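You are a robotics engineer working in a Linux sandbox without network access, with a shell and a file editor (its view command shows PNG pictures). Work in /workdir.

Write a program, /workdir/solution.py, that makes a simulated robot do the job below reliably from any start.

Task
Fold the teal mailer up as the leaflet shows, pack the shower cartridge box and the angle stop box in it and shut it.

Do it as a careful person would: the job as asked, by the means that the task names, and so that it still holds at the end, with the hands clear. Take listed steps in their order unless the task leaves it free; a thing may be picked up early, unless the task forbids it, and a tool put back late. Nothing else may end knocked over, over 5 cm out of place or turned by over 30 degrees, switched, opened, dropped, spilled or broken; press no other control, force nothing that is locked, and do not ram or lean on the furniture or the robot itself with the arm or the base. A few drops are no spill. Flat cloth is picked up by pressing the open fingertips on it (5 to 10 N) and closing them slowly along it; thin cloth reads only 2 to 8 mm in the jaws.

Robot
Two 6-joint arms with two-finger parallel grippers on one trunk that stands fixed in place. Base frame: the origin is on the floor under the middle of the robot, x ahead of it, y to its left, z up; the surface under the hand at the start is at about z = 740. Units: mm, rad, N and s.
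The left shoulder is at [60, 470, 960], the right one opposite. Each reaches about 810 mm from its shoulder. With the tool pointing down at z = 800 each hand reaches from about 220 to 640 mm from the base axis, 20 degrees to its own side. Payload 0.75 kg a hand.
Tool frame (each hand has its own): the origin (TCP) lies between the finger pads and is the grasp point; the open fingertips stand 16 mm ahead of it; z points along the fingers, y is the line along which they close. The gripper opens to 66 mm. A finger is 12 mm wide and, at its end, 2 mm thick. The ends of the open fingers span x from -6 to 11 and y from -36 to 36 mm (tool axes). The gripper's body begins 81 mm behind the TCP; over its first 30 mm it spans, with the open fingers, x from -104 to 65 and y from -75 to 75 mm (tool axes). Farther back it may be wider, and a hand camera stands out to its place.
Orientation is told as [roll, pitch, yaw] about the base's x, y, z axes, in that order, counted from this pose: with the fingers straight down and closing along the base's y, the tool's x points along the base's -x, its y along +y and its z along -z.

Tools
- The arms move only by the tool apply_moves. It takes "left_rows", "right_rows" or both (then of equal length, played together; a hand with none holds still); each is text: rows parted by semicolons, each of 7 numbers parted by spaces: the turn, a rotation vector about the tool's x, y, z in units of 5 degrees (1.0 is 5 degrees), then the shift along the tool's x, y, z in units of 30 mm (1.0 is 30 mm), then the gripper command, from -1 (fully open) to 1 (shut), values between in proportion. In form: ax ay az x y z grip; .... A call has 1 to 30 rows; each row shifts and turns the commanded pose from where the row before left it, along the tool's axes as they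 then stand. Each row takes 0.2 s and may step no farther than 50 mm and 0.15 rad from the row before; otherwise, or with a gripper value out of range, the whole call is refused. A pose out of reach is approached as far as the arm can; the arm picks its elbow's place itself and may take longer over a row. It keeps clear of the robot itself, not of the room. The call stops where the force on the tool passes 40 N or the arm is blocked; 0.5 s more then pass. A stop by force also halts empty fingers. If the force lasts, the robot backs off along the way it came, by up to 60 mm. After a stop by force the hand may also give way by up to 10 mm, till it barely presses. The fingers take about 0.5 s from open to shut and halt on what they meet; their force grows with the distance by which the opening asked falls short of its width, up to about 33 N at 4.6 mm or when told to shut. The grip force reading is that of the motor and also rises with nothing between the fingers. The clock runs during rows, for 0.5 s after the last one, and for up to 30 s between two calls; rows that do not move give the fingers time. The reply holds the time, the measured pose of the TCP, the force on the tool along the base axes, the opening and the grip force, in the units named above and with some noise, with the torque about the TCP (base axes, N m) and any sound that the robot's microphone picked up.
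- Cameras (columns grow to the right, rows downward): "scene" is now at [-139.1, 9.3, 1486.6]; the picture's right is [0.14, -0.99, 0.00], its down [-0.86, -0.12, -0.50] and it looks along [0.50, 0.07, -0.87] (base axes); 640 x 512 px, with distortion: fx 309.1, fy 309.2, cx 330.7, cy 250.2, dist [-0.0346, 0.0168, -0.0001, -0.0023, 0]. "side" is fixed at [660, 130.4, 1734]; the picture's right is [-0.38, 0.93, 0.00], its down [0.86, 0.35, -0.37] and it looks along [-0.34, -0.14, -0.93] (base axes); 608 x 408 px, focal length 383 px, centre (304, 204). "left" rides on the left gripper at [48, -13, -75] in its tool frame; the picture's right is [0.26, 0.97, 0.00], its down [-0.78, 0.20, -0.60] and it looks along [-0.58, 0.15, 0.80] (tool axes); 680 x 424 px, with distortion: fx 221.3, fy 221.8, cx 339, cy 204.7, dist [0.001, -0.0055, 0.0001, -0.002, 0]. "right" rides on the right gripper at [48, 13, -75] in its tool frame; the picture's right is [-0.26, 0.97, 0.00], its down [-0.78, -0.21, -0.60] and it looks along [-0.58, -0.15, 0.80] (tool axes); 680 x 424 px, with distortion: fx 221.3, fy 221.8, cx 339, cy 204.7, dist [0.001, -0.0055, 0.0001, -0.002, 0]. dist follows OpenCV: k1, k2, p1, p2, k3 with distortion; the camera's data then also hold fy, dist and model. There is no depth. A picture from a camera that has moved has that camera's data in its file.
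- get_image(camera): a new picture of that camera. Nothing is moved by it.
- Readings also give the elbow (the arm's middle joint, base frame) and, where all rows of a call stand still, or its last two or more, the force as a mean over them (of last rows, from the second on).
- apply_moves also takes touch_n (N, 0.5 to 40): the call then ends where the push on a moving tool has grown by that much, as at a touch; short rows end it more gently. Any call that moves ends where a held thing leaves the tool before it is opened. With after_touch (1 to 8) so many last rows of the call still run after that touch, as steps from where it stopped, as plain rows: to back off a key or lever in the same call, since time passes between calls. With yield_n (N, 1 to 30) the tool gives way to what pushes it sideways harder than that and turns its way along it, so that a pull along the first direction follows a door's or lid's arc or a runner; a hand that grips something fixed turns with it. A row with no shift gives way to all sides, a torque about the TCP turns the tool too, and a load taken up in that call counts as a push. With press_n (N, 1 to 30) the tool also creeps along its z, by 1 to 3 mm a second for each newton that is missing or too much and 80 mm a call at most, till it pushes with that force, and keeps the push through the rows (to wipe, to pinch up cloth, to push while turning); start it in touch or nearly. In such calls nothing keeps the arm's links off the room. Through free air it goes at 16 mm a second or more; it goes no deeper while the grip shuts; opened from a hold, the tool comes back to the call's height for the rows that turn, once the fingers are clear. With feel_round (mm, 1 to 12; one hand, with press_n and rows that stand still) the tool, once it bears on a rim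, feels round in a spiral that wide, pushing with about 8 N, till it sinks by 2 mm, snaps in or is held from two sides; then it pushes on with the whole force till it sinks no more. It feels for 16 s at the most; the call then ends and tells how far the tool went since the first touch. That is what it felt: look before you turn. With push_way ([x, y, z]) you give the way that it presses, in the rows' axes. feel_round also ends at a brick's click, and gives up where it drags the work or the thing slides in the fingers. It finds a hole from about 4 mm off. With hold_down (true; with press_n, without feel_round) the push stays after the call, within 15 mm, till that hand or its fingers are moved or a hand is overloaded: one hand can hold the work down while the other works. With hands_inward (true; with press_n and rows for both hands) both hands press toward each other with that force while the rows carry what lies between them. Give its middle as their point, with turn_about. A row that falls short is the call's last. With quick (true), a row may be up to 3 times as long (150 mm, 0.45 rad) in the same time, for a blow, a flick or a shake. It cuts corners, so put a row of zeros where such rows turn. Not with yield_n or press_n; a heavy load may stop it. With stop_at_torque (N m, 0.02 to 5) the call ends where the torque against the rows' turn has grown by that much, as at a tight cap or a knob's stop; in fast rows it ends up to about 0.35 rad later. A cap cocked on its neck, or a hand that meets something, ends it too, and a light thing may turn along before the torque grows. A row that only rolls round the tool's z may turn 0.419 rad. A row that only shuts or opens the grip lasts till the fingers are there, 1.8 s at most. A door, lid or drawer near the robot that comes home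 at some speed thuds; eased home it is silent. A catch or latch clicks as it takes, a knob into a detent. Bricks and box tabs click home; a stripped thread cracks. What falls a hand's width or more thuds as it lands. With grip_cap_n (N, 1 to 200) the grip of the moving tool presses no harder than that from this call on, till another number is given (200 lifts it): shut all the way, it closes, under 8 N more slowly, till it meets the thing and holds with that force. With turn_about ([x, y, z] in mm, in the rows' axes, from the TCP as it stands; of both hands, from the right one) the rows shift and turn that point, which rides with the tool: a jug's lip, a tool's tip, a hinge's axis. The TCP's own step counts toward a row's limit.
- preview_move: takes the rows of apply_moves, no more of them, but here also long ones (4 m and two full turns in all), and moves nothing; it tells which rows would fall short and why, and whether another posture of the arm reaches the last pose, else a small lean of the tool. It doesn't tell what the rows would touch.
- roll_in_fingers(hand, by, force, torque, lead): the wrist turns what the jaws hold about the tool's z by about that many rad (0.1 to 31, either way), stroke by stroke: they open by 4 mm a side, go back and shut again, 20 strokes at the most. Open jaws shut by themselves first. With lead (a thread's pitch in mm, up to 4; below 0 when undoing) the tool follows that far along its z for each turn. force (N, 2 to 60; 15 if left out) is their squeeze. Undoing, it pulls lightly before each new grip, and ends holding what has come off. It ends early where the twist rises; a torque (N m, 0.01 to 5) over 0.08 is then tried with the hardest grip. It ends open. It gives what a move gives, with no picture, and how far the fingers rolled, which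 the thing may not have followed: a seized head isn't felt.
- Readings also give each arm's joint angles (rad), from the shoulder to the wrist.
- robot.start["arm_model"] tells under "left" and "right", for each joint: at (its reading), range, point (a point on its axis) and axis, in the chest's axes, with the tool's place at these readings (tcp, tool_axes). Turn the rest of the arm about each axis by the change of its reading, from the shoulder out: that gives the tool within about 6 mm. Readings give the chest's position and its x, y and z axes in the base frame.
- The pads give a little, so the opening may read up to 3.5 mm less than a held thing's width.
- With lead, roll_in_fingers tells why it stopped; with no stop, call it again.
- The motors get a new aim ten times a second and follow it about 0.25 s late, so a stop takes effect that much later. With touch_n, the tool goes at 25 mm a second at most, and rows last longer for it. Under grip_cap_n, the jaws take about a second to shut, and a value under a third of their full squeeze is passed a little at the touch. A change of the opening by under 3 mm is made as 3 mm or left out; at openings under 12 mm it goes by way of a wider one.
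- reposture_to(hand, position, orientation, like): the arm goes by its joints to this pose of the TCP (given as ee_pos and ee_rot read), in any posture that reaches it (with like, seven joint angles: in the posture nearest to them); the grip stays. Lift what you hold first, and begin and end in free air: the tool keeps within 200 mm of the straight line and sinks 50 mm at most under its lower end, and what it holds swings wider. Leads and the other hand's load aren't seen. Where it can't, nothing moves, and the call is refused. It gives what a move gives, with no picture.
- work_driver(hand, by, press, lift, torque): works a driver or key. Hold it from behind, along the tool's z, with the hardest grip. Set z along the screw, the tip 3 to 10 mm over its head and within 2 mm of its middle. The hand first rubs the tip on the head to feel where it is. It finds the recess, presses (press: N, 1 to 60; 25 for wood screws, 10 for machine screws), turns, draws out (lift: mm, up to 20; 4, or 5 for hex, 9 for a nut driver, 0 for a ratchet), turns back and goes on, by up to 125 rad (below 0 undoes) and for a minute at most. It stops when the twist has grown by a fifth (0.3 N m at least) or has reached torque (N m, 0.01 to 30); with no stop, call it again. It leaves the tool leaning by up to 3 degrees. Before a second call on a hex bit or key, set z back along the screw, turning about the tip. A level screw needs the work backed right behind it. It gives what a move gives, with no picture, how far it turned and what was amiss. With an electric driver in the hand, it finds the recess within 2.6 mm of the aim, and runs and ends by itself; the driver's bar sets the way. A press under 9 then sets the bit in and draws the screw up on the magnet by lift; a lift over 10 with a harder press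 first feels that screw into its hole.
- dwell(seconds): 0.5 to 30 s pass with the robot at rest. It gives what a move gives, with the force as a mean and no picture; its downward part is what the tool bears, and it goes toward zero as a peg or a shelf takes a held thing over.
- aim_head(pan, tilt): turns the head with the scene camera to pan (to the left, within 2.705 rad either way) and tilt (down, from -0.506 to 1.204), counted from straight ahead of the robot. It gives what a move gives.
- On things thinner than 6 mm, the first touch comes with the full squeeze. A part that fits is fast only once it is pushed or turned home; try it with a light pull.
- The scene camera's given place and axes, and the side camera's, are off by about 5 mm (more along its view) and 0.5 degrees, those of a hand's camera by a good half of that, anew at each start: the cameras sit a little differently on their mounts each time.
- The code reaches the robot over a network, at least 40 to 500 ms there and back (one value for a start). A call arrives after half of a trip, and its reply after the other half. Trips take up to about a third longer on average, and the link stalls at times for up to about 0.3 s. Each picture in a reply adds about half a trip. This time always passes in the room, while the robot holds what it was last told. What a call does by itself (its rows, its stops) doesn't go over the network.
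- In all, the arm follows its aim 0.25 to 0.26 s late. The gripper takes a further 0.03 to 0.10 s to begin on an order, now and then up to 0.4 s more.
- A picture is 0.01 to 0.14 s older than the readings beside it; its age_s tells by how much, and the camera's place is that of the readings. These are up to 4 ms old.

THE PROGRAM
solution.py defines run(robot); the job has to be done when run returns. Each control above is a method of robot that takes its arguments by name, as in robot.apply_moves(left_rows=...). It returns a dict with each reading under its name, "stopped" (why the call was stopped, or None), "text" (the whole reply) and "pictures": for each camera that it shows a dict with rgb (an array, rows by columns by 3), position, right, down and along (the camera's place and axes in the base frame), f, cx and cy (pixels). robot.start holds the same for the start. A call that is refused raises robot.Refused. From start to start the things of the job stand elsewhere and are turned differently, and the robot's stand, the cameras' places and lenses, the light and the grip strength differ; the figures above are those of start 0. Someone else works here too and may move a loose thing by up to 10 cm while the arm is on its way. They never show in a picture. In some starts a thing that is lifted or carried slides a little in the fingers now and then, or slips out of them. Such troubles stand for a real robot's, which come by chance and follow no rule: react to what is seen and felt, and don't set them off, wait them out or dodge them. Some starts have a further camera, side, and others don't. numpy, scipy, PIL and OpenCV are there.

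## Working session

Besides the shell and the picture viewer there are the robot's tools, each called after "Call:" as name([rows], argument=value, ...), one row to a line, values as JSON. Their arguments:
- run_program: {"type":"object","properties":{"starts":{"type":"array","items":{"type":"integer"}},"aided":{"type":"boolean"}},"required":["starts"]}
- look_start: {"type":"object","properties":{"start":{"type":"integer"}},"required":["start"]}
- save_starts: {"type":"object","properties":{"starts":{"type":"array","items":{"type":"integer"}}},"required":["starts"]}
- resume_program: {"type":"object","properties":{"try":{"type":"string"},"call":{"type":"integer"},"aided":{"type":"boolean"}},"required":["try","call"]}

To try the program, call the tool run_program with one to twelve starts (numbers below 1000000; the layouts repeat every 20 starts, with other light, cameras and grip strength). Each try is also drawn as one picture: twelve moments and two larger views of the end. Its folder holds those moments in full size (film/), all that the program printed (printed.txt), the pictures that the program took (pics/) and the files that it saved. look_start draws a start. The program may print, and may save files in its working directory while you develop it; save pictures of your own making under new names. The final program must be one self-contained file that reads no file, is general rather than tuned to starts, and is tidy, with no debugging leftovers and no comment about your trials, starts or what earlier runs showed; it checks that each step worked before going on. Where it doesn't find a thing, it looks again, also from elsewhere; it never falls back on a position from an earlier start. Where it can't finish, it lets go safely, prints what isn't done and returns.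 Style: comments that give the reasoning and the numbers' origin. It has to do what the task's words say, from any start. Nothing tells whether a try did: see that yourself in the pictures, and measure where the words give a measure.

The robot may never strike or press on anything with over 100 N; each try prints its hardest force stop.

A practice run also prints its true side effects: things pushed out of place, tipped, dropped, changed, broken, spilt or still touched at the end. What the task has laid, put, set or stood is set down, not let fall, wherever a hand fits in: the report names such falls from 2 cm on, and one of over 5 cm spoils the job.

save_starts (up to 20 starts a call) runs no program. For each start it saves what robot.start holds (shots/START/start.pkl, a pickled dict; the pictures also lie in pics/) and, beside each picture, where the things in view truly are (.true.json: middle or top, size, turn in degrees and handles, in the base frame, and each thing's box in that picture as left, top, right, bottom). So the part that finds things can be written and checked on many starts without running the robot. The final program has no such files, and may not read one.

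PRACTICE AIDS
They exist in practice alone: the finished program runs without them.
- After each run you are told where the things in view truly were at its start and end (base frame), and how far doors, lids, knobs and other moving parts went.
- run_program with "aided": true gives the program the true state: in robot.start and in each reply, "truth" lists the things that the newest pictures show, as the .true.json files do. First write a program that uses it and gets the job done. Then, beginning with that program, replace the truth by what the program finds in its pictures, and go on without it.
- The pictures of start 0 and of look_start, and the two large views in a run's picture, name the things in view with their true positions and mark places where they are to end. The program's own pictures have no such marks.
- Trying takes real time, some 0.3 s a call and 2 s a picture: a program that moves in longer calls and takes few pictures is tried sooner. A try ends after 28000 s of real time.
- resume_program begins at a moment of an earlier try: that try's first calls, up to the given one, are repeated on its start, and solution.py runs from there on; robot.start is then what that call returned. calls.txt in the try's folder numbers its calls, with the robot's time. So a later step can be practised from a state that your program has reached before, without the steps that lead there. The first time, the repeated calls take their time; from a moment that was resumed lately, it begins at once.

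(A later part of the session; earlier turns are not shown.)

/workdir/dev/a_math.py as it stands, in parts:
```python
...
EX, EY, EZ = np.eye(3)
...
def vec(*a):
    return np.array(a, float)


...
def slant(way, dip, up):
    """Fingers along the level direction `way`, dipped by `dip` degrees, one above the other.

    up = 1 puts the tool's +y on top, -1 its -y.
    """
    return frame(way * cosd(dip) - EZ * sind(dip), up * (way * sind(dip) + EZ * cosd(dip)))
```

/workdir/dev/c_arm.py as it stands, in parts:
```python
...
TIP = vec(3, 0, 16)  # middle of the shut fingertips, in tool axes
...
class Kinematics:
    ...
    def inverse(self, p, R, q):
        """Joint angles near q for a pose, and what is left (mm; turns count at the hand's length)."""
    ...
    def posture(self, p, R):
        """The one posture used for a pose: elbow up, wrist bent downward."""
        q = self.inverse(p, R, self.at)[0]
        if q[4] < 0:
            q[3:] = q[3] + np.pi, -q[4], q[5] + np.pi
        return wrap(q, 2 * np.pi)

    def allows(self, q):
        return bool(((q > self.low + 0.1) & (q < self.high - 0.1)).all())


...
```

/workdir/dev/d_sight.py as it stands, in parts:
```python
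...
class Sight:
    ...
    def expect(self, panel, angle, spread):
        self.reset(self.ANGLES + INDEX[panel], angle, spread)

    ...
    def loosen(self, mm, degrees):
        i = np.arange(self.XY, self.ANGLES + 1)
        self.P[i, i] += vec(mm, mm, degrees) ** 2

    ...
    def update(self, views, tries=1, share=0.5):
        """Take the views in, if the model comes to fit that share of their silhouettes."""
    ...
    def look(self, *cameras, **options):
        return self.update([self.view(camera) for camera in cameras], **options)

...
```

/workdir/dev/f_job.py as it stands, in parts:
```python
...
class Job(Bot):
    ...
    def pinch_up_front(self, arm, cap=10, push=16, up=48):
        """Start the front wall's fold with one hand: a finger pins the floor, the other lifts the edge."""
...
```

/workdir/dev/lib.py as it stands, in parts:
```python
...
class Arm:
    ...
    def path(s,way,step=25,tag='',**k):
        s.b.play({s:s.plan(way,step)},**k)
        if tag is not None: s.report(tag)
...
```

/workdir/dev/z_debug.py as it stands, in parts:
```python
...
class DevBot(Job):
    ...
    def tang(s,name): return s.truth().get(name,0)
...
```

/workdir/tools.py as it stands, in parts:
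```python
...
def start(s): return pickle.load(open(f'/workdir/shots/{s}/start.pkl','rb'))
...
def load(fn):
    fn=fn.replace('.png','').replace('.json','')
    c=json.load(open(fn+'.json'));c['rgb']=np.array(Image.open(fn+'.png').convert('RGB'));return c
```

```bash
cd /workdir && cat dev/f_job.py dev/z_debug.py dev/x3.py mk.sh dry.py
```

```text
# ------------------------------------------------------------------ the job
HUB = vec(0, 45, 0)  # the flat blank fits in a circle of 218 mm about this point of it
TURNING_SPOT = vec(378, -40, TABLE)  # that circle clears the leaflet and both boxes here


class Job(Bot):
    def park(self, *arms):
        self.fly({arm: arm.swing_way(vec(330, -arm.side * 330, 960), slant(EY * arm.side, 80, arm.side), opening=OPEN)
                  for arm in arms})

    def calibrate(self):
        """Show each hand camera the flat blank from several sides, to learn the arm's errors."""
        middle = self.sight.point(0, 45, 0)
        spot = vec(np.clip(middle[0] - 50, 310, 390), np.clip(middle[1], -70, 70), TABLE)
        for arm in self.arms:
            s, seen = arm.side, 0
            arm.work_with(TIP)
            # out to the side, forward, height, turn of the heading, dip, roll about the fingers
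            for out, ahead, height, turn, dip, roll in (
                    (90, -10, 150, 0, 85, 0), (60, 0, 80, -45, 80, -30), (60, 20, 70, 0, 55, -60),
                    (110, 0, 70, 0, 40, 0), (50, 30, 60, 20, 45, 0), (30, 10, 60, 10, 65, 50),
                    (80, 0, 70, -10, 75, 85), (60, -20, 120, 0, 70, 10)):
                R = slant(heading(s * (90 + turn)), dip, s) @ rot(EZ, s * roll)
                try:
                    arm.fly(arm.swing_way(spot + vec(ahead, -s * out, height), R))
                except OutOfReach:
                    continue
                seen += self.sight.look(arm.hand, tries=12, share=0.65)
            self.park(arm)
            if seen < 4:
                raise Trouble(f'the {arm.hand} camera does not make out the blank')

    def touch_down(self, spots, push):
        """Set shut fingertips on the card; spots gives each arm its place and tool axes."""
        for arm in spots:
            arm.work_with(TIP - EY * arm.side * 2)
        self.fly({arm: arm.swing_way(p + 60 * EZ, R, opening=0) for arm, (p, R) in spots.items()})
        self.fly({arm: [dict(p=p + 7 * EZ)] for arm, (p, _) in spots.items()}, within=2)
        self.play({arm: [dict(p=p, force=-2 * EZ, step=4), dict(force=-push * EZ, n=2)] for arm, (p, _) in spots.items()})

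    def lift_off(self, *arms, by=60):
        self.fly({arm: [dict(n=2), dict(p=arm.p + 8 * EZ, step=4), dict(p=arm.p + by * EZ)] for arm in arms})

    def drag_blank(self, place, yaw):
        """Slide and turn the flat blank under the fingertips, which grip it better than the table does."""
        sight = self.sight
        goal = place + rot(EZ, yaw) @ HUB
        for _ in range(9):
            hub, left = sight.point(*HUB), wrap(yaw - sight.yaw())
            if abs(left) < 5 and np.linalg.norm(hub - goal) < 12:
                return
            shift = (goal if abs(left) <= 60 else TURNING_SPOT) - hub
            # One finger only shifts the blank; it takes two, well apart, to turn it.
            far = np.linalg.norm(shift) > 60
            arms = [self.left if hub[1] > goal[1] else self.right] if far else self.arms
            turn = 0 if far else np.clip(left, -60, 60)

            def spot(arm, t):
                return hub + shift * t - arm.side * 80 * heading(90 + turn * (t - 0.5)) + CARD * EZ

            self.touch_down({arm: (spot(arm, 0), slant(EY * arm.side, 50, arm.side)) for arm in arms}, 7)
            steps = np.linspace(0, 1, 2 + int(max(np.linalg.norm(shift) / 14, abs(turn) / 7)))
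            self.play({arm: [dict(p=spot(arm, t), force=-7 * EZ + 2 * unit(spot(arm, t + 0.01) - spot(arm, t)))
                             for t in steps[1:]] for arm in arms})
            self.say('drag',*arms)
            self.lift_off(*arms)
            sight.expect_place(hub + shift - rot(EZ, sight.yaw() + turn) @ HUB, sight.yaw() + turn, 12, 6)
            if not sight.look('scene', *(arm.hand for arm in arms), tries=8):
                self.park(*self.arms)
                sight.find_blank()
        raise Trouble('the blank does not follow the fingers')

    def pinch_up_front(self, arm, cap=10, push=16, up=48):
        """Start the front wall's fold with one hand: a finger pins the floor, the other lifts the edge."""
        sight, s = self.sight, arm.side
        X, Y, Z = sight.axes()
        along = 45 * -np.sign(X[0])
        arm.work_with(TIP - EY * s * 33)
        arm.fly(arm.swing_way(sight.point(along, -43, 45), slant(-Y, 92, s), opening=64))
        sight.look(arm.hand)
        X, Y, Z = sight.axes()
        arm.fly([dict(p=sight.point(along, -43, 8), R=slant(-Y, 92, s))], within=1.2)
        arm.follow([dict(p=sight.point(along, -43, CARD), force=-2 * Z, step=3), dict(force=-push * Z, n=2)])
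        self.say('down', arm);print(np.degrees(np.arctan2(-arm.true_pose()[1][2,2],-arm.true_pose()[1][:,2]@Y)))
        arm.follow([dict(opening=45, n=4)], grip_cap_n=cap)
        self.say('shut', arm);print(self.reading[arm.hand+'_finger_force'])
        arm.work_with(TIP - EY * s * (arm.gap() / 2 + 1))
        for u in (up/3,up*2/3,up):
            arm.follow([dict(R=slant(-Y, 92 - u, s))])
            self.say('tilt', arm)
        arm.follow([dict(opening=OPEN, n=2)], grip_cap_n=200)
        self.say('open', arm)
        self.lift_off(arm, by=50)
        self.say('off', arm)


# ================= development only
import pickle, base64
np.set_printoptions(precision=1, suppress=True, linewidth=200)
TN={'front wall':'front','back wall':'back','lid':'lid','tuck flap':'tuck'}
for _e in ('left','right'):
    TN.update({f'{_e} front ear':f'front ear {_e}',f'{_e} back ear':f'back ear {_e}',f'{_e} lid wing':f'wing {_e}',f'{_e} outer wall':f'outer {_e}',f'{_e} wall top':f'rim {_e}',f'{_e} inner wall':f'inner {_e}'})
def short(n): return ''.join(w[0] for w in n.split()) if ' ' in n else n
class DevBot(Job):
    def __init__(s,robot):
        s.n=0;s.T={};s.last={};s.S={};s.mark=None
        if 'SNAP' in globals():
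            d=pickle.loads(base64.b64decode(SNAP));s.robot=robot
            s.__dict__.update(d['bot']);s.arms=s.left,s.right=Arm.__new__(Arm),Arm.__new__(Arm);s.sight=Sight.__new__(Sight)
            for o,v in zip((*s.arms,s.sight),d['parts']): o.__dict__.update(v);o.bot=s
            for a in s.arms: k=Kinematics.__new__(Kinematics);k.__dict__.update(a.kin);a.kin=k
        else: super().__init__(robot)
        s.upd(robot.start)
    def snap(s):
        bot={k:v for k,v in s.__dict__.items() if k not in('robot','arms','left','right','sight')}
        bot['reading']={k:v for k,v in s.reading.items() if k not in('pictures','truth','arm_model')}
        parts=[{k:(v.__dict__ if k=='kin' else v) for k,v in o.__dict__.items() if k!='bot'} for o in (*s.arms,s.sight)]
        with open('state.pkl','ab') as f: pickle.dump(dict(n=s.n,bot=bot,parts=parts),f)
    def upd(s,r):
        for t in r.get('truth') or []: s.T[t['name']]=dict(t,n=s.n)
    def call(s,control,**k):
        s.n+=1;r=super().call(control,**k);s.upd(r)
        if r.get('stopped') or 'short' in r.get('text','') or s.extra(r): print('!!',s.n,control,r.get('stopped') or '',s.extra(r)[:300])
        return r
    def picture(s,camera):
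        s.snap();pic=super().picture(camera)
        if 'DRY' not in globals():
            with open('v%03d_%s.pkl'%(s.n,camera),'wb') as f: pickle.dump(dict(pic,rgb=cv2.imencode('.png',np.ascontiguousarray(pic['rgb']))[1]),f)
        return pic
    def play(s,ways,**k):
        if 'DRY' in globals(): s.robot.bot=s
        return super().play(ways,**k)
    def extra(s,r):
        std=('time_s','left_','right_','chest','head pan','right joints','left joints','stopped in','stops so far')
        return ' | '.join(l for l in r.get('text','').split('\n') if l.strip() and not l.startswith(std)) if 'left_ee_pos' in r else ''
    def tang(s,name): return s.truth().get(name,0)
    def truth(s): return {TN[k[12:]]:t['now'] for k,t in s.T.items() if k[12:] in TN}
    def tr(s,full=False):
        cur={short(k):round(v) for k,v in s.truth().items()};m=s.T.get('teal mailer');o=[]
        if m: cur['M']=(*m['centre'],m['yaw'],m['tilt'])
        for k,v in cur.items():
            if (full and v!=0) or s.last.get(k,0)!=v: o.append(f'{k}={v:.0f}' if k!='M' else 'M=(%.0f %.0f %.0f y%.0f t%.0f)'%v)
        s.last=cur;return ' '.join(o)
    def say(s,tag,*arms):
        Q=s.sight.axes();o=f'#{s.n} {tag}'
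        for a in arms:
            p=a.where();o+=f" {a.hand[0]}{Q@(p-s.sight.centre())} e{Q@(p-a.p)} F{np.round(Q@a.felt()).astype(int)}"+(' w%.1f'%a.gap() if 1<a.gap()<64 else '')
        print(o,s.tr());s.snap()
    def debug_fit(s,views,x,hits,share):
        m=s.T.get('teal mailer');t=s.truth();o=''
        if m: o='d(%.1f %.1f %.1f)'%(x[30]-m['centre'][0],x[31]-m['centre'][1],wrap(x[32]-m['yaw']))
        o+=''.join(f' {short(k)}={x[32+INDEX[k]]:.0f}/{v:.0f}' for k,v in t.items() if abs(x[32+INDEX[k]]-v)>2.5)
        if s.S.get('verbose',1) or share<.6: print(f"   see#{s.n} {''.join(v.camera[0] for v in views)} {hits} {share:.2f} {o}")
        for v in views:
            off,J,uv,_=s.sight.match(v,x,3);im=v.rgb.copy();im[v.usable<.5]//=2
            for p,e in zip(uv,off): cv2.circle(im,tuple(np.round(p).astype(int)),0 if v.camera=='scene' else 1,(255,255,0) if abs(e)<1.5 else (255,0,0),-1)
            cv2.imwrite('o%03d_%s.jpg'%(s.n,v.camera),im[::-1,::-1,::-1] if v.camera!='scene' else im[...,::-1])
    def adopt(s,spread=.5):
        for k,v in s.truth().items(): s.sight.expect(k,v,spread)
        m=s.T['teal mailer'];s.sight.expect_place(m['centre'],m['yaw'],spread,spread)
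def run(robot):
    b=DevBot(robot)
    try: main(b)
    except Trouble as e: print('TROUBLE',e)
    finally: b.snap();print('END',b.n,b.tr(True))
def main(b):
    S=b.sight;L,R=b.arms
    if b.n==0:
        b.S['verbose']=0
        b.park(*b.arms);S.find_blank();b.calibrate();b.say('cal')
        b.S['verbose']=1
        b.drag_blank(vec(385,-15,TABLE),180)
        b.park(L);b.say('parked')
    b.pinch_up_front(R)
#!/bin/bash
# mk.sh dev/x.py [run call]   (x.py defines main(b))
cd /workdir; cat dev/[a-z]_*.py $1 > solution.py
if [ -n "$2" ]; then python3 - "$2" "$3" <<'PY' >> solution.py
import sys,pickle,base64
sys.path.insert(0,'/workdir')
from tools import snaps
print('SNAP=%r'%base64.b64encode(pickle.dumps(snaps(sys.argv[1])[int(sys.argv[2])])))
PY
fi
python3 -m py_compile solution.py
"""dry.py START [-v]: runs solution.py on an ideal robot; reports reach and clearances"""
import sys,os,io,contextlib,traceback,base64
sys.path.insert(0,'/workdir')
from tools import *
os.makedirs('/tmp/dry',exist_ok=True);os.chdir('/workdir')
sn=int(sys.argv[1]);st=start(sn);st['truth']=list(truth(sn).values())
G={'DRY':True};exec(compile(open('solution.py').read(),'solution.py','exec'),G);os.chdir('/tmp/dry')
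if os.path.exists('state.pkl'): os.remove('state.pkl')
from scipy.spatial.transform import Rotation as Rot
R0=np.diag([-1.,1,-1])
def hull(w):
    o=[]
    for s in(-1,1):
        for z,r in((12,3),(2,5),(-12,8),(-28,11),(-46,14),(-66,16)): o.append((3,s*(w/2+r),z,r))
    for y in(-57,-28,0,28,57): o.append((0,y,-98,20))
    o+=[(-45,0,-112,22),(-80,0,-112,26),(35,0,-88,14),(48,0,-80,18),(0,0,-130,32),(0,0,-165,30),(0,0,-200,34)]
    return np.array(o,float)
def paneldist(c,R,t,poly):
    q=(c-t)@R;P=np.array(poly,np.float32)
    d=np.array([-cv2.pointPolygonTest(P,(float(a),float(b)),True) for a,b in q[:,:2]]).clip(0)
    return np.hypot(d,(np.abs(q[:,2]-1.5)-1.5).clip(0))
def update(self,views,**k): return True
def find(self):
    m=self.bot.T['teal mailer'];self.expect_place(m['centre'],m['yaw'],1,1);return True
G['Sight'].update=update;G['Sight'].find_blank=find;G['Sight'].view=lambda s,c:s.bot.picture(c)
class Mock:
    class Refused(Exception): pass
    def __init__(s):
        s.start=st;s.r={k:v for k,v in st.items() if k not in('pictures','truth')};s.a={};s.n=0;d=None
        if 'SNAP' in G:
            d=pickle.loads(base64.b64decode(G['SNAP']));s.r=dict(d['bot']['reading']);s.start=s.r;s.n=d['n']
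        for i,h in enumerate(('left','right')):
            s.a[h]=dict(p=np.array(s.r[h+'_ee_pos']),R=Rot.from_euler('xyz',s.r[h+'_ee_rot']).as_matrix()@R0,w=s.r[h+'_opening'],k=G['Kinematics'](st,h),q=np.array(s.r[h+'_joint angles'])[G['JOINTS']])
            if d: s.a[h].update(p=d['parts'][i]['sent'][0],R=d['parts'][i]['sent'][1])
            s.a[h]['qm']=s.a[h]['q'].copy()
    def apply_moves(s,**k):
        s.n+=1
        rows={h:[list(map(float,r.split())) for r in k[h+'_rows'].split(';')] for h in s.a if h+'_rows' in k}
        n=len(next(iter(rows.values())));worst={};PR,Pt,_,_=s.bot.sight.panels()
        def note(k,v): worst[k]=min(worst.get(k,1e9),v)
        for i in range(n):
            C={}
            for h,a in s.a.items():
                arm=s.bot.arm(h)
                if h in rows:
                    r=np.array(rows[h][i])
                    if np.linalg.norm(r[:3])*np.radians(5)>.15 or np.linalg.norm(r[3:6])*30>50: print('REFUSED',s.n,r,file=sys.stderr)
                    a['p']=a['p']+a['R']@r[3:6]*30;a['R']=a['R']@G['expm'](np.radians(r[:3]*5));a['w']=33*(1-r[6])
                    q,e=a['k'].inverse(a['p'],a['R'],a['q'])
                    a['q']=q;q=q-arm.lag[:,0];a['qm']=np.clip(a['qm'],q-arm.lag[:,1],q+arm.lag[:,1])
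                    if i==n-1 and arm.force.any(): a['qm']=arm.q.copy()
                a['m']=a['k'].forward(a['qm'])[:2]
                p,R,_,pt=a['k'].forward(a['qm']+arm.offsets);H=hull(a['w'])
                low=min((p+R@[0,y*a['w']/2,16])[2] for y in(-1,1));p=p+[0,0,max(0,740-low)]
                c=p+H[:,:3]@R.T
                link=np.array([pt[2]+(pt[4]-pt[2])*t for t in np.linspace(0,.9,7)])
                C[h]=(np.r_[c,link],np.r_[H[:,3],[35]*7])
                if h in rows:
                    c,r=C[h];big=r>15
                    note(h+' table',(c[big,2]-r[big]-740).min()+6)
                    note(h+' deck',(np.hypot(np.maximum(c[:,0]-172,0),np.maximum(c[:,2]-835,0))-r).min())
                    note(h+' leaflet',(600+np.maximum(c[:,2]-740,0)*.3-c[:,0]-r).min())
                    note(h+' wrist',abs(np.degrees(a['q'][4])))
                    for nm,Q,t in zip(G['PANELS'],PR,Pt): note(h+' '+nm,(paneldist(c[big],Q,t,G['PANELS'][nm][3])-r[big]).min()+6)
            note('hands',(np.linalg.norm(C['left'][0][:,None]-C['right'][0],axis=2)-C['left'][1][:,None]-C['right'][1]).min())
        bad={k:int(v) for k,v in worst.items() if v<12}
        if bad: print('   ** CLOSE',s.n,[f.name+':%d'%f.lineno for f in traceback.extract_stack() if f.filename=='solution.py' and f.name not in('run','call','play','fly','follow','go')][-2:],bad,file=sys.stderr)
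        s.r=dict(s.r,text='',stopped=None)
        for h,a in s.a.items():
            q=np.zeros(7);q[G['JOINTS']]=a['qm']
            s.r.update({h+'_ee_pos':a['m'][0],h+'_ee_rot':Rot.from_matrix(a['m'][1]@R0).as_euler('xyz'),h+'_opening':a['w'],h+'_joint angles':q})
        return s.r
    def dwell(s,**k): s.n+=1;return s.r
    def aim_head(s,**k): s.n+=1;return s.r
    def get_image(s,camera): s.n+=1;return dict(pictures={camera:st['pictures'].get(camera)})
out=io.StringIO()
try:
    with contextlib.redirect_stdout(out if '-v' not in sys.argv else sys.stdout): G['run'](Mock())
    print('dry ok',[l for l in out.getvalue().split('\n') if l.startswith(('TROUBLE','END'))])
except Exception: print(out.getvalue()[-400:]);print(traceback.format_exc()[-900:])
```

```bash
cd /workdir && ls pics | head -50 && cat tools.py sheet.py && ls runs/015_start6 runs/015_start6/film
```

```text
m0.png
m1.png
mos.png
s.png
import json,glob,pickle,numpy as np
def truth(s):
    out={}
    for f in glob.glob(f'/workdir/shots/{s}/pics/*.true.json'):
        for t in json.load(open(f))['things']: out[t['name']]=t
    return out
import cv2
def start(s): return pickle.load(open(f'/workdir/shots/{s}/start.pkl','rb'))
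def ray(c,uv):
    uv=np.array(uv,float).reshape(-1,1,2)
    K=np.array([[c['f'],0,c['cx']],[0,c.get('fy',c['f']),c['cy']],[0,0,1]])
    n=cv2.undistortPoints(uv,K,np.array(c.get('dist',[0]*5),float)).reshape(-1,2)
    d=n[:,:1]*np.array(c['right'])+n[:,1:]*np.array(c['down'])+np.array(c['along'])
    return d/np.linalg.norm(d,axis=1,keepdims=True)
def onz(c,uv,z=740):
    d=ray(c,uv); p=np.array(c['position'])
    return p+d*((z-p[2])/d[:,2:])
def proj(c,P):
    P=np.array(P,float).reshape(-1,3)-np.array(c['position'])
    Q=np.c_[P@np.array(c['right']),P@np.array(c['down']),P@np.array(c['along'])]
    K=np.array([[c['f'],0,c['cx']],[0,c.get('fy',c['f']),c['cy']],[0,0,1]])
    return cv2.projectPoints(Q,np.zeros(3),np.zeros(3),K,np.array(c.get('dist',[0]*5),float))[0].reshape(-1,2)
def tri(cs,uvs):
    A=np.zeros((3,3));b=np.zeros(3)
    for c,uv in zip(cs,uvs):
        d=ray(c,uv)[0];M=np.eye(3)-np.outer(d,d);A+=M;b+=M@np.array(c['position'])
    return np.linalg.solve(A,b)
def top(c,rgb=None,z=742,x=(100,850),y=(-550,550),s=1.0):
    rgb=c['rgb'] if rgb is None else rgb
    X,Y=np.meshgrid(np.arange(x[1],x[0],-s),np.arange(y[1],y[0],-s),indexing='ij')
    uv=proj(c,np.c_[X.ravel(),Y.ravel(),np.full(X.size,z)]).reshape(X.shape+(2,)).astype(np.float32)
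    return cv2.remap(rgb,uv[...,0],uv[...,1],cv2.INTER_CUBIC)
def snaps(run):
    f=open(glob.glob(f'/workdir/runs/{run}*/state.pkl')[0],'rb');o={}
    while True:
        try: d=pickle.load(f)
        except EOFError: return o
        o[d['n']]=d
def scat(panels,cols,w=330,h=200,fn='/workdir/pics/s.png'):
    rows=(len(panels)+cols-1)//cols;im=np.full((rows*h,cols*w,3),255,np.uint8)
    for k,(t,x,y) in enumerate(panels):
        x,y=np.array(x,float),np.array(y,float);ox,oy=(k%cols)*w,(k//cols)*h
        x0,x1,y0,y1=x.min(),x.max()+1e-9,y.min(),y.max()+1e-9
        f=lambda a,b:(int(ox+10+(a-x0)/(x1-x0)*(w-20)),int(oy+h-10-(b-y0)/(y1-y0)*(h-35)))
        cv2.rectangle(im,f(x0,y0),f(x1,y1),(180,180,180))
        if x0<0<x1: cv2.line(im,f(0,y0),f(0,y1),(180,180,180))
        if y0<0<y1: cv2.line(im,f(x0,0),f(x1,0),(180,180,180))
        for a,b in zip(x,y): cv2.circle(im,f(a,b),2,(200,0,0),-1)
        cv2.putText(im,f'{t} x{x0:.3g}..{x1:.3g} y{y0:.3g}..{y1:.3g}',(ox+5,oy+15),0,.38,(0,0,0))
    cv2.imwrite(fn,im)
from PIL import Image
def load(fn):
    fn=fn.replace('.png','').replace('.json','')
    c=json.load(open(fn+'.json'));c['rgb']=np.array(Image.open(fn+'.png').convert('RGB'));return c
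#!/usr/bin/env python3
"""sheet.py out cols scale files...   (hand pictures are turned upright)"""
import sys
from PIL import Image,ImageDraw
cols=int(sys.argv[1]);sc=float(sys.argv[2]);fs=sys.argv[3:]
ims=[]
for f in fs:
    crop=None
    if '@' in f: f,c=f.split('@');crop=tuple(map(int,c.split(',')))
    im=Image.open(f).convert('RGB')
    if f.endswith(('_left.png','_right.png')): im=im.rotate(180)
    if crop: im=im.crop(crop)
    im=im.resize((int(im.width*sc),int(im.height*sc)),Image.BICUBIC)
    ImageDraw.Draw(im).text((3,3),f.split('/')[-1],fill=(255,255,0));ims.append(im)
w=max(i.width for i in ims);h=max(i.height for i in ims)
W=Image.new('RGB',(w*cols,h*((len(ims)+cols-1)//cols)))
for k,i in enumerate(ims): W.paste(i,(w*(k%cols),h*(k//cols)))
W.save('/workdir/pics/s.png')
runs/015_start6:
calls.txt
film
film.png
o002_scene.jpg
o004_left.jpg
o006_left.jpg
o009_left.jpg
o011_left.jpg
o013_left.jpg
o015_left.jpg
o017_left.jpg
o019_left.jpg
o022_right.jpg
o024_right.jpg
o027_right.jpg
o029_right.jpg
o031_right.jpg
o033_right.jpg
o035_right.jpg
o037_right.jpg
o039_scene.jpg
o046_right.jpg
o052_right.jpg
o059_right.jpg
o067_right.jpg
o076_right.jpg
o090_right.jpg
o097_right.jpg
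pics
printed.txt
solution.py
state.pkl
v002_scene.pkl
v004_left.pkl
v006_left.pkl
v009_left.pkl
v011_left.pkl
v013_left.pkl
v015_left.pkl
v017_left.pkl
v019_left.pkl
v022_right.pkl
v024_right.pkl
v027_right.pkl
v029_right.pkl
v031_right.pkl
v033_right.pkl
v035_right.pkl
v037_right.pkl
v039_scene.pkl
v046_right.pkl
v052_right.pkl
v059_right.pkl
v067_right.pkl
v076_right.pkl
v090_right.pkl
v097_right.pkl

runs/015_start6/film:
00_0s.png
01_10s.png
02_33s.png
03_45s.png
04_61s.png
05_77s.png
06_93s.png
07_104s.png
08_118s.png
09_132s.png
10_159s.png
11_175s.png
```

View /workdir/start0/pics/000_scene.png

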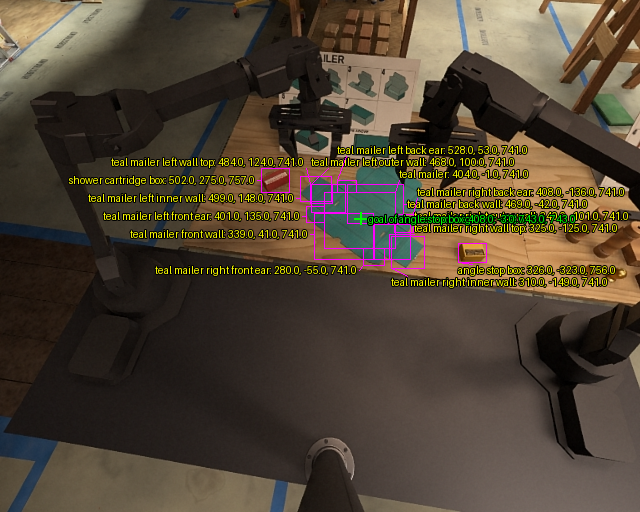

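```bash
cd /workdir && sed -i 's/along = 45 \* -np.sign(X\[0\])/along = 65 * -np.sign(X[0])/' dev/f_job.py && sed -i 's/vec(385,-15,TABLE)/vec(365,-15,TABLE)/' dev/x3.py && ./mk.sh dev/x3.py && python3 dry.py 6
```

```text
dry ok ['TROUBLE the right hand cannot reach [300.  28. 766.]', 'END 65 M=(391 -81 741 y-11 t0)']
```

```bash
cd /workdir && cat > /tmp/reach.py <<'E'
import sys;sys.path.insert(0,'/workdir')
from tools import *
G={};exec(open('/workdir/dev/a_math.py').read()+open('/workdir/dev/b_model.py').read()+open('/workdir/dev/c_arm.py').read(),G);globals().update(G)
np.set_printoptions(precision=2,suppress=True,linewidth=200)
for sn in (6,0,5):
    st=start(sn);k=Kinematics(st,'right');print(st['chest position'],k.low,k.high)
print(k.points,k.tcp,k.at)
for dip in (92,80,70,60,45):
  row=[]
  for x in (260,300,340,380,420,460,500):
    R=slant(EY,dip,1);best=None
    for y in range(-200,300,5):
        p=vec(x,y,745)-R@TIP;q=k.posture(p,R);q,e=k.inverse(p,R,q)
        if e<.5 and k.allows(q): best=y;qq=q
    row.append(best)
  print(dip,row,qq)
E
python3 /tmp/reach.py
```

```text
[0.1, -0.1, 960.1] [-3.05 -1.82  0.03 -3.05 -1.83 -3.05] [3.05 1.22 3.11 3.05 2.2  3.05]
[-0.0, 0.1, 960.0] [-3.05 -1.82  0.03 -3.05 -1.83 -3.05] [3.05 1.22 3.11 3.05 2.2  3.05]
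[0.1, 0.0, 960.1] [-3.05 -1.82  0.03 -3.05 -1.83 -3.05] [3.05 1.22 3.11 3.05 2.2  3.05]
[[  60.1 -470.   912. ]
 [  60.1 -470.   960.1]
 [ 148.3 -391.9 1242.4]
 [ 296.7 -260.7 1214.9]
 [ 370.8 -195.  1201.2]
 [ 369.2 -196.6 1096.5]] [ 367.8 -198.1 1001.5] [ 0.72  0.2   1.51 -0.    1.45  0.72]
92 [70, 55, 35, 10, -20, -55, -95] [ 0.71  1.12  0.72 -0.03  1.33  0.72]
80 [115, 100, 75, 55, 25, -10, -50] [0.71 1.12 0.72 0.14 1.19 0.67]
70 [145, 130, 110, 85, 55, 20, -20] [0.7  1.11 0.77 0.31 1.05 0.58]
60 [175, 160, 140, 115, 85, 50, 5] [0.69 1.11 0.83 0.51 0.92 0.44]
45 [205, 185, 165, 140, 110, 70, 25] [0.66 1.11 0.95 0.93 0.77 0.07]
```

```bash
cd /workdir && sed -i 's/vec(365,-15,TABLE),180/vec(380,-10,TABLE),200/' dev/x3.py && ./mk.sh dev/x3.py && python3 dry.py 6
```

```text
dry ok ['END 72 M=(391 -81 741 y-11 t0)']
```

Call:
run_program(starts=[6], aided=true)

```text
start 6: the program ran to its end; ended at 271 s after 147 calls; force stops 0; side effects: none; picture: runs/016_start6/film.png
truly, at the start (base frame, mm): teal mailer middle [391.0, -81.0, 741.0], turned -11.0 degrees; shower cartridge box middle [489.0, 262.0, 757.0], turned -20.0 degrees; teal mailer inside top [392.0, -77.0, 743.0], turned -11.0 degrees; angle stop box middle [365.0, -397.0, 756.0], turned -121.0 degrees; teal mailer left lid wing middle [322.0, 89.0, 741.0], turned to 0.0 degrees (shut 90.0, open 0.0); teal mailer lid middle [420.0, 69.0, 741.0], turned to -0.0 degrees (shut 90.0, open 0.0); teal mailer left back ear middle [295.0, 15.0, 741.0], turned to 0.0 degrees (shut 90.0, open 0.0); teal mailer tuck flap middle [434.0, 139.0, 741.0], turned to -0.0 degrees (shut 90.0, open 0.0); teal mailer back wall middle [406.0, -5.0, 741.0], turned to -0.0 degrees (shut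 90.0, open 0.0); teal mailer left outer wall middle [274.0, -58.0, 741.0], turned to -0.0 degrees (shut 90.0, open 0.0); teal mailer left wall top middle [246.0, -53.0, 741.0], turned to -0.0 degrees (shut 90.0, open 0.0); teal mailer right lid wing middle [519.0, 51.0, 741.0], turned to 0.0 degrees (shut 90.0, open 0.0); teal mailer left inner wall middle [219.0, -48.0, 741.0], turned to -0.0 degrees (shut 90.0, open 0.0); teal mailer right back ear middle [516.0, -27.0, 741.0], turned to 0.0 degrees (shut 90.0, open 0.0); teal mailer left front ear middle [267.0, -134.0, 741.0], turned to -0.0 degrees (shut 90.0, open 0.0); teal mailer front wall middle [377.0, -156.0, 741.0], turned to 0.0 degrees (shut 90.0, open 0.0)
truly, at the end (base frame, mm): teal mailer middle [386.0, -31.0, 741.0], turned -128.0 degrees; shower cartridge box middle [489.0, 262.0, 757.0], turned -20.0 degrees; teal mailer inside top [390.0, -33.0, 743.0], turned -128.0 degrees; angle stop box middle [365.0, -397.0, 756.0], turned -121.0 degrees; teal mailer right lid wing middle [445.0, -205.0, 742.0], turned to 0.1 degrees (shut 90.0, open 0.0); teal mailer right back ear middle [377.0, -166.0, 742.0], turned to 0.1 degrees (shut 90.0, open 0.0); teal mailer right inner wall middle [278.0, -169.0, 742.0], turned to -0.0 degrees (shut 90.0, open 0.0); teal mailer right wall top middle [295.0, -147.0, 742.0], turned to 0.0 degrees (shut 90.0, open 0.0); teal mailer right outer wall middle [313.0, -125.0, 742.0], turned to 0.2 degrees (shut 90.0, open 0.0); teal mailer left front ear middle [396.0, 104.0, 742.0], turned to 0.0 degrees (shut 90.0, open 0.0); teal mailer lid middle [506.0, -125.0, 741.0], turned to -0.0 degrees (shut 90.0, open 0.0); teal mailer right front ear middle [258.0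, -72.0, 742.0], turned to 0.1 degrees (shut 90.0, open 0.0); teal mailer back wall middle [447.0, -79.0, 742.0], turned to 0.0 degrees (shut 90.0, open 0.0); teal mailer tuck flap middle [563.0, -170.0, 742.0], turned to 0.0 degrees (shut 90.0, open 0.0); teal mailer left inner wall middle [495.0, 107.0, 742.0], turned to -0.0 degrees (shut 90.0, open 0.0); teal mailer left wall top middle [478.0, 85.0, 742.0], turned to 0.0 degrees (shut 90.0, open 0.0)
truly, parts that move: teal mailer left lid wing turns from 90 (shut) to 0 (open) degrees: 0 at the start, 0 to 0.1 on the way, 0.1 at the end; teal mailer lid turns from 90 (shut) to 0 (open) degrees: -0 at the start, -0 to -0 on the way, -0 at the end; teal mailer left back ear turns from 90 (shut) to 0 (open) degrees: 0 at the start, 0 to 0.2 on the way, 0.2 at the end; teal mailer tuck flap turns from 90 (shut) to 0 (open) degrees: -0 at the start, -0 to -0 on the way, 0 at the end; teal mailer back wall turns from 90 (shut) to 0 (open) degrees: -0 at the start, -0 to -0 on the way, 0 at the end; teal mailer left outer wall turns from 90 (shut) to 0 (open) degrees: -0 at the start, -0 to 0.1 on the way, 0 at the end; teal mailer left wall top turns from 90 (shut) to 0 (open) degrees: -0 at the start, -0 to -0 on the way, 0 at the end; teal mailer right lid wing turns from 90 (shut) to 0 (open) degrees: 0 at the start, 0 to 0.1 on the way, 0.1 at the end
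#38 cal M=(391 -81 741 y-11 t0)
#43 drag l[ -0.5 110.    2.3] e[-6.1 -5.  -0.7] F[-8  4 10] r[-39.9 -38.3   2.9] e[ 6.1 -1.8 -0.1] F[5 1 3] M=(393 -83 741 y-20 t0)
   see#47 slr 56 0.08 d(-61.7 29.7 -52.0)
   see#49 s 566 0.91 d(-0.5 -1.9 -0.3)
#55 drag l[-20.1 109.    2.3] e[-5.2 -7.3 -0.7] F[-9  3 13] r[-35.2 -43.6   2.9] e[ 6.6 -2.2 -0.1] F[5 2 4] M=(390 -84 742 y-30 t0)
   see#59 slr 85 0.13 d(-58.9 36.1 -50.7)
   see#61 s 582 0.93 d(-0.7 -1.7 0.0)
#68 drag l[-35.6 106.9   2.3] e[-3.1 -7.1 -0.7] F[-9  1 11] r[-25.7 -46.1   3.1] e[ 7.  -0.1  0.1] F[6 3 4] M=(385 -80 741 y-40 t0)
   see#72 slr 99 0.14 d(-49.8 48.1 -39.9)
   see#74 s 591 0.95 d(-0.4 -1.4 -0.6)
#81 drag l[-50.1  94.7   2.3] e[ -4.2 -11.7  -0.7] F[-9 -2 12] r[ -9.3 -46.8   3.1] e[7.1 4.  0.1] F[6 2 5] M=(382 -77 741 y-53 t0)
   see#85 slr 70 0.11 d(-40.1 38.7 -45.0)
   see#87 s 611 0.99 d(-1.2 -1.7 -0.6)
#94 drag l[-68.1  81.3   2.2] e[ -3.2 -12.7  -0.8] F[-10  -3  13] r[  6.2 -48.9   3. ] e[7.  3.7 0. ] F[3 5 4] M=(370 -69 741 y-69 t0)
   see#98 slr 80 0.13 d(-25.8 42.5 -42.4)
   see#100 s 606 1.00 d(-1.0 -1.1 -0.6)
#104 drag l[-74.1  70.3   2.6] e[  1.9 -10.3  -0.4] F[-7 -5 11] r[ 28.7 -41.1   2.8] e[ 2.8  1.7 -0.2] F[1 5 4] M=(363 -51 741 y-90 t0)
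   see#108 slr 92 0.14 d(-2.4 49.6 -33.2)
   see#110 s 611 1.00 d(-0.0 -1.6 -0.2)
#117 drag l[-76.   44.7   2.3] e[  6.1 -10.   -0.7] F[-5 -8 12] r[ 59.7 -17.5   3.2] e[2.9 7.2 0.2] F[0 6 4] M=(367 -37 741 y-107 t0)
   see#121 slr 66 0.11 d(-6.6 48.4 -39.0)
   see#123 s 607 0.99 d(-0.7 -1.7 0.1)
#128 drag l[-66.5  39.    2.3] e[ 7.8 -6.1 -0.7] F[-3 -9 12] r[86.1 24.5  3.1] e[2.7 6.  0.1] F[-2  4  3] M=(383 -34 741 y-121 t0)
   see#132 slr 53 0.08 d(-22.8 25.6 -41.0)
   see#134 s 609 1.00 d(-0.1 -1.4 -0.2)
#141 drag l[-59.   -4.    2.1] e[11.3 -7.  -0.9] F[-1 -9 13] r[85.7 45.1  3.1] e[-0.6  9.2  0.1] F[-3  5  6] M=(386 -32 741 y-128 t0)
   see#145 slr 53 0.08 d(-11.1 30.7 -33.0)
   see#147 s 617 0.99 d(-0.2 -1.7 -0.4)
TROUBLE the blank does not follow the fingers
END 147 M=(386 -31 741 y-128 t0)
```

```bash
cd /workdir && cat > dev/x4.py <<'E'
def main(b):
    S=b.sight;L,R=b.arms
    b.S['verbose']=1
    b.pinch_up_front(R)
    S.expect('front',b.tang('front'),8);S.loosen(4,3);S.look('right')
E
./mk.sh dev/x4.py 016 147 && python3 dry.py 6
```

```text
dry ok ['END 158 M=(386 -31 741 y-128 t0)']
```

Call:
resume_program(try="016_start6", call=147, aided=true)

```text
start 6: the program ran to its end; ended at 294 s after 13 calls; force stops 0; side effects: return box is still touched; picture: runs/017_start6/film.png
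truly, at the start (base frame, mm): teal mailer middle [391.0, -81.0, 741.0], turned -11.0 degrees; shower cartridge box middle [489.0, 262.0, 757.0], turned -20.0 degrees; teal mailer inside top [392.0, -77.0, 743.0], turned -11.0 degrees; angle stop box middle [365.0, -397.0, 756.0], turned -121.0 degrees; teal mailer left lid wing middle [322.0, 89.0, 741.0], turned to 0.0 degrees (shut 90.0, open 0.0); teal mailer lid middle [420.0, 69.0, 741.0], turned to -0.0 degrees (shut 90.0, open 0.0); teal mailer left back ear middle [295.0, 15.0, 741.0], turned to 0.0 degrees (shut 90.0, open 0.0); teal mailer tuck flap middle [434.0, 139.0, 741.0], turned to -0.0 degrees (shut 90.0, open 0.0); teal mailer back wall middle [406.0, -5.0, 741.0], turned to -0.0 degrees (shut 90.0, open 0.0); teal mailer left outer wall middle [274.0, -58.0, 741.0], turned to -0.0 degrees (shut 90.0, open 0.0); teal mailer left wall top middle [246.0, -53.0, 741.0], turned to -0.0 degrees (shut 90.0, open 0.0); teal mailer right lid wing middle [519.0, 51.0, 741.0], turned to 0.0 degrees (shut 90.0, open 0.0); teal mailer left inner wall middle [219.0, -48.0, 741.0], turned to -0.0 degrees (shut 90.0, open 0.0); teal mailer right back ear middle [516.0, -27.0, 741.0], turned to 0.0 degrees (shut 90.0, open 0.0); teal mailer left front ear middle [267.0, -134.0, 741.0], turned to -0.0 degrees (shut 90.0, open 0.0); teal mailer front wall middle [377.0, -156.0, 741.0], turned to 0.0 degrees (shut 90.0, open 0.0)
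truly, at the end (base frame, mm): teal mailer middle [388.0, -31.0, 788.0], turned -129.0 degrees; shower cartridge box middle [489.0, 262.0, 757.0], turned -20.0 degrees; teal mailer inside top [391.0, -33.0, 789.0], turned -129.0 degrees; angle stop box middle [365.0, -397.0, 756.0], turned -121.0 degrees; teal mailer right front ear middle [259.0, -71.0, 783.0], turned to 0.2 degrees (shut 90.0, open 0.0); teal mailer front wall middle [328.0, 17.0, 783.0], turned to 0.8 degrees (shut 90.0, open 0.0); teal mailer right outer wall middle [314.0, -123.0, 788.0], turned to 0.1 degrees (shut 90.0, open 0.0); teal mailer right wall top middle [296.0, -146.0, 788.0], turned to -0.0 degrees (shut 90.0, open 0.0); teal mailer right inner wall middle [278.0, -168.0, 788.0], turned to -0.0 degrees (shut 90.0, open 0.0); teal mailer right back ear middle [377.0, -165.0, 793.0], turned to 0.1 degrees (shut 90.0, open 0.0); teal mailer back wall middle [448.0, -79.0, 792.0], turned to -0.9 degrees (shut 90.0, open 0.0); teal mailer left front ear middle [399.0, 104.0, 783.0], turned to 0.2 degrees (shut 90.0, open 0.0); teal mailer left outer wall middle [462.0, 62.0, 787.0], turned to 0.2 degrees (shut 90.0, open 0.0); teal mailer right lid wing middle [445.0, -205.0, 796.0], turned to 0.1 degrees (shut 90.0, open 0.0); teal mailer lid middle [507.0, -126.0, 796.0], turned to -0.3 degrees (shut 90.0, open 0.0); teal mailer left back ear middle [517.0, 10.0, 792.0], turned to 0.2 degrees (shut 90.0, open 0.0)
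truly, parts that move: teal mailer left lid wing turns from 90 (shut) to 0 (open) degrees: 0 at the start, 0 to 0.1 on the way, 0.1 at the end; teal mailer lid turns from 90 (shut) to 0 (open) degrees: -0 at the start, -0.3 to -0 on the way, -0.3 at the end; teal mailer left back ear turns from 90 (shut) to 0 (open) degrees: 0 at the start, 0 to 0.2 on the way, 0.2 at the end; teal mailer tuck flap turns from 90 (shut) to 0 (open) degrees: -0 at the start, -0 to -0 on the way, 0 at the end; teal mailer back wall turns from 90 (shut) to 0 (open) degrees: -0 at the start, -0.9 to -0 on the way, -0.9 at the end; teal mailer left outer wall turns from 90 (shut) to 0 (open) degrees: -0 at the start, -0 to 0.2 on the way, 0.2 at the end; teal mailer left wall top turns from 90 (shut) to 0 (open) degrees: -0 at the start, -0 to -0 on the way, 0 at the end; teal mailer right lid wing turns from 90 (shut) to 0 (open) degrees: 0 at the start, 0 to 0.1 on the way, 0.1 at the end
   see#149 r 213 0.96 d(-0.8 -1.7 -0.7)
#153 down r[ 66.3 -42.7   3.5] e[1.3 0.3 0.5] F[ 1  1 22] M=(386 -31 741 y-128 t0)
92.05707540009062
#154 shut r[ 66.2 -39.2   3.7] e[1.2 3.8 0.7] F[ 2  1 22] w58.8 
8.5
#155 tilt r[ 66.6 -36.8   1.8] e[ 1.6  8.8 -1.1] F[-3  3 12] w44.9 M=(386 -30 742 y-128 t0)
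#156 tilt r[ 66.4 -37.1  -0.1] e[ 1.4  8.5 -3. ] F[ 4  4 18] w44.2 
#157 tilt r[ 66.7 -38.2  -1.8] e[ 1.7  7.4 -4.8] F[ 5  3 16] w43.5 
#158 open r[ 65.3 -44.5   5. ] e[0.3 1.1 2.1] F[ 8  1 24] w63.2 
#159 off r[ 63.7 -44.   49. ] e[-1.3  1.6 -3.9] F[-6  1 -4] back=-1 front=1 M=(389 -30 787 y-129 t3)
   see#160 r 0 0.00 d(-2.8 -2.7 0.3)
END 160 back=-1 front=1 M=(388 -30 787 y-129 t4)
```

```bash
cd /workdir && ls runs/017_start6/film runs/017_start6 && python3 sheet.py 2 1 runs/017_start6/o149_right.jpg runs/017_start6/o160_right.jpg $(ls runs/017_start6/film/*.png | tail -2)
```

```text
runs/017_start6:
calls.txt
film
film.png
o149_right.jpg
o160_right.jpg
pics
printed.txt
solution.py
state.pkl
v149_right.pkl
v160_right.pkl

runs/017_start6/film:
00_0s.png
01_23s.png
02_46s.png
03_68s.png
04_90s.png
05_112s.png
06_125s.png
07_152s.png
08_183s.png
09_217s.png
10_259s.png
11_294s.png
```

View /workdir/pics/s.png

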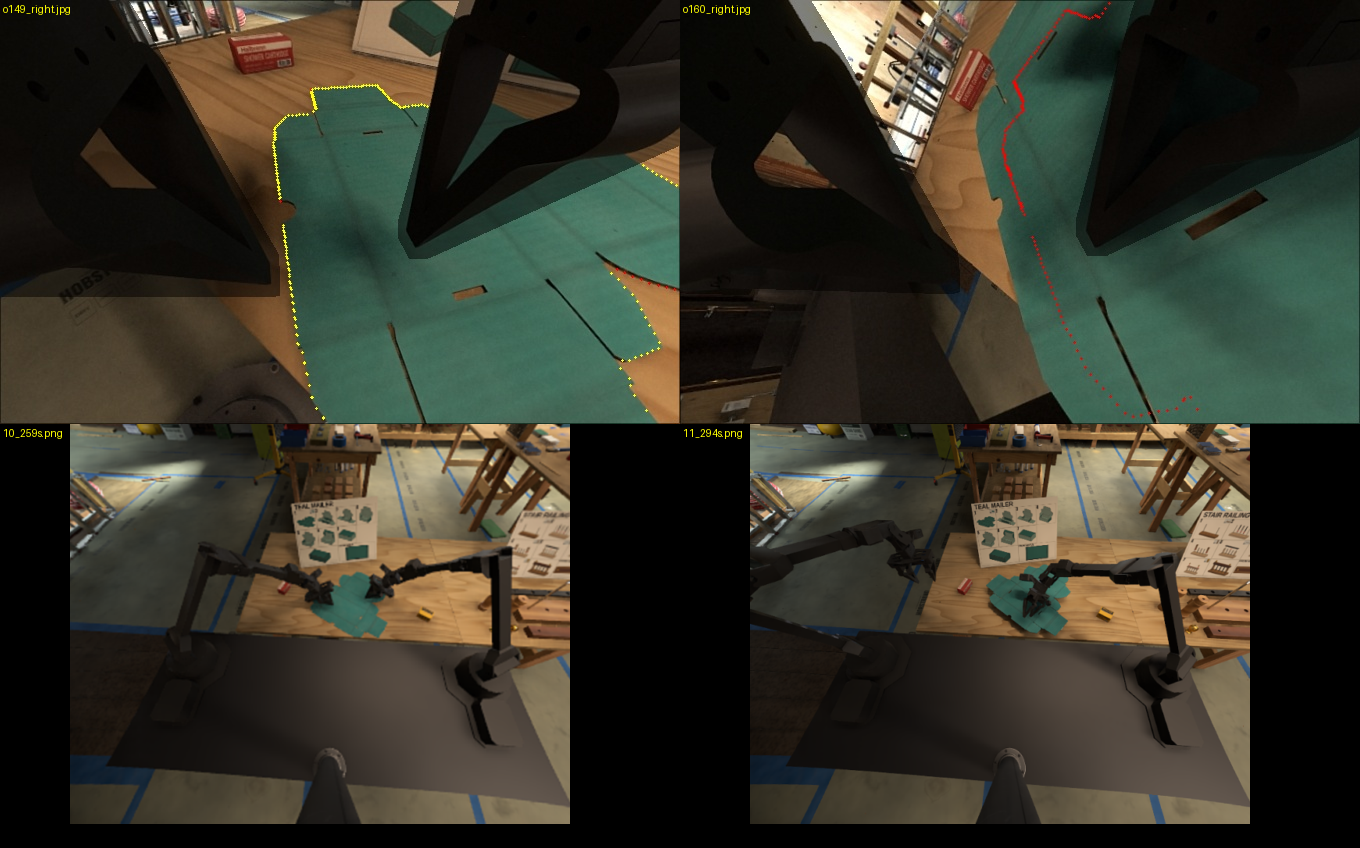

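```bash
cd /workdir && python3 - <<'E'
import pickle,cv2,numpy as np
o=[]
for n in (149,160):
    p=pickle.load(open(f'runs/017_start6/v{n}_right.pkl','rb'));im=cv2.imdecode(p['rgb'],1)[::-1,::-1]
    c=im[170:290,350:490].astype(float);c=(255*(c/160).clip(0,1)**.6).astype(np.uint8)
    o.append(cv2.resize(c,None,fx=5,fy=5,interpolation=cv2.INTER_CUBIC)[...,::-1])
cv2.imwrite('pics/s.png',np.hstack(o))
E
tail -14 runs/017_start6/calls.txt | cut -c1-260
```

```text
147 270.9 s get_image
148 274.9 s apply_moves
149 275.0 s get_image
150 276.2 s apply_moves
151 277.1 s apply_moves
152 277.9 s apply_moves
153 279.4 s apply_moves
154 285.7 s apply_moves
155 287.4 s apply_moves
156 288.8 s apply_moves
157 290.3 s apply_moves
158 291.5 s apply_moves
159 293.4 s apply_moves
160 293.5 s get_image
```

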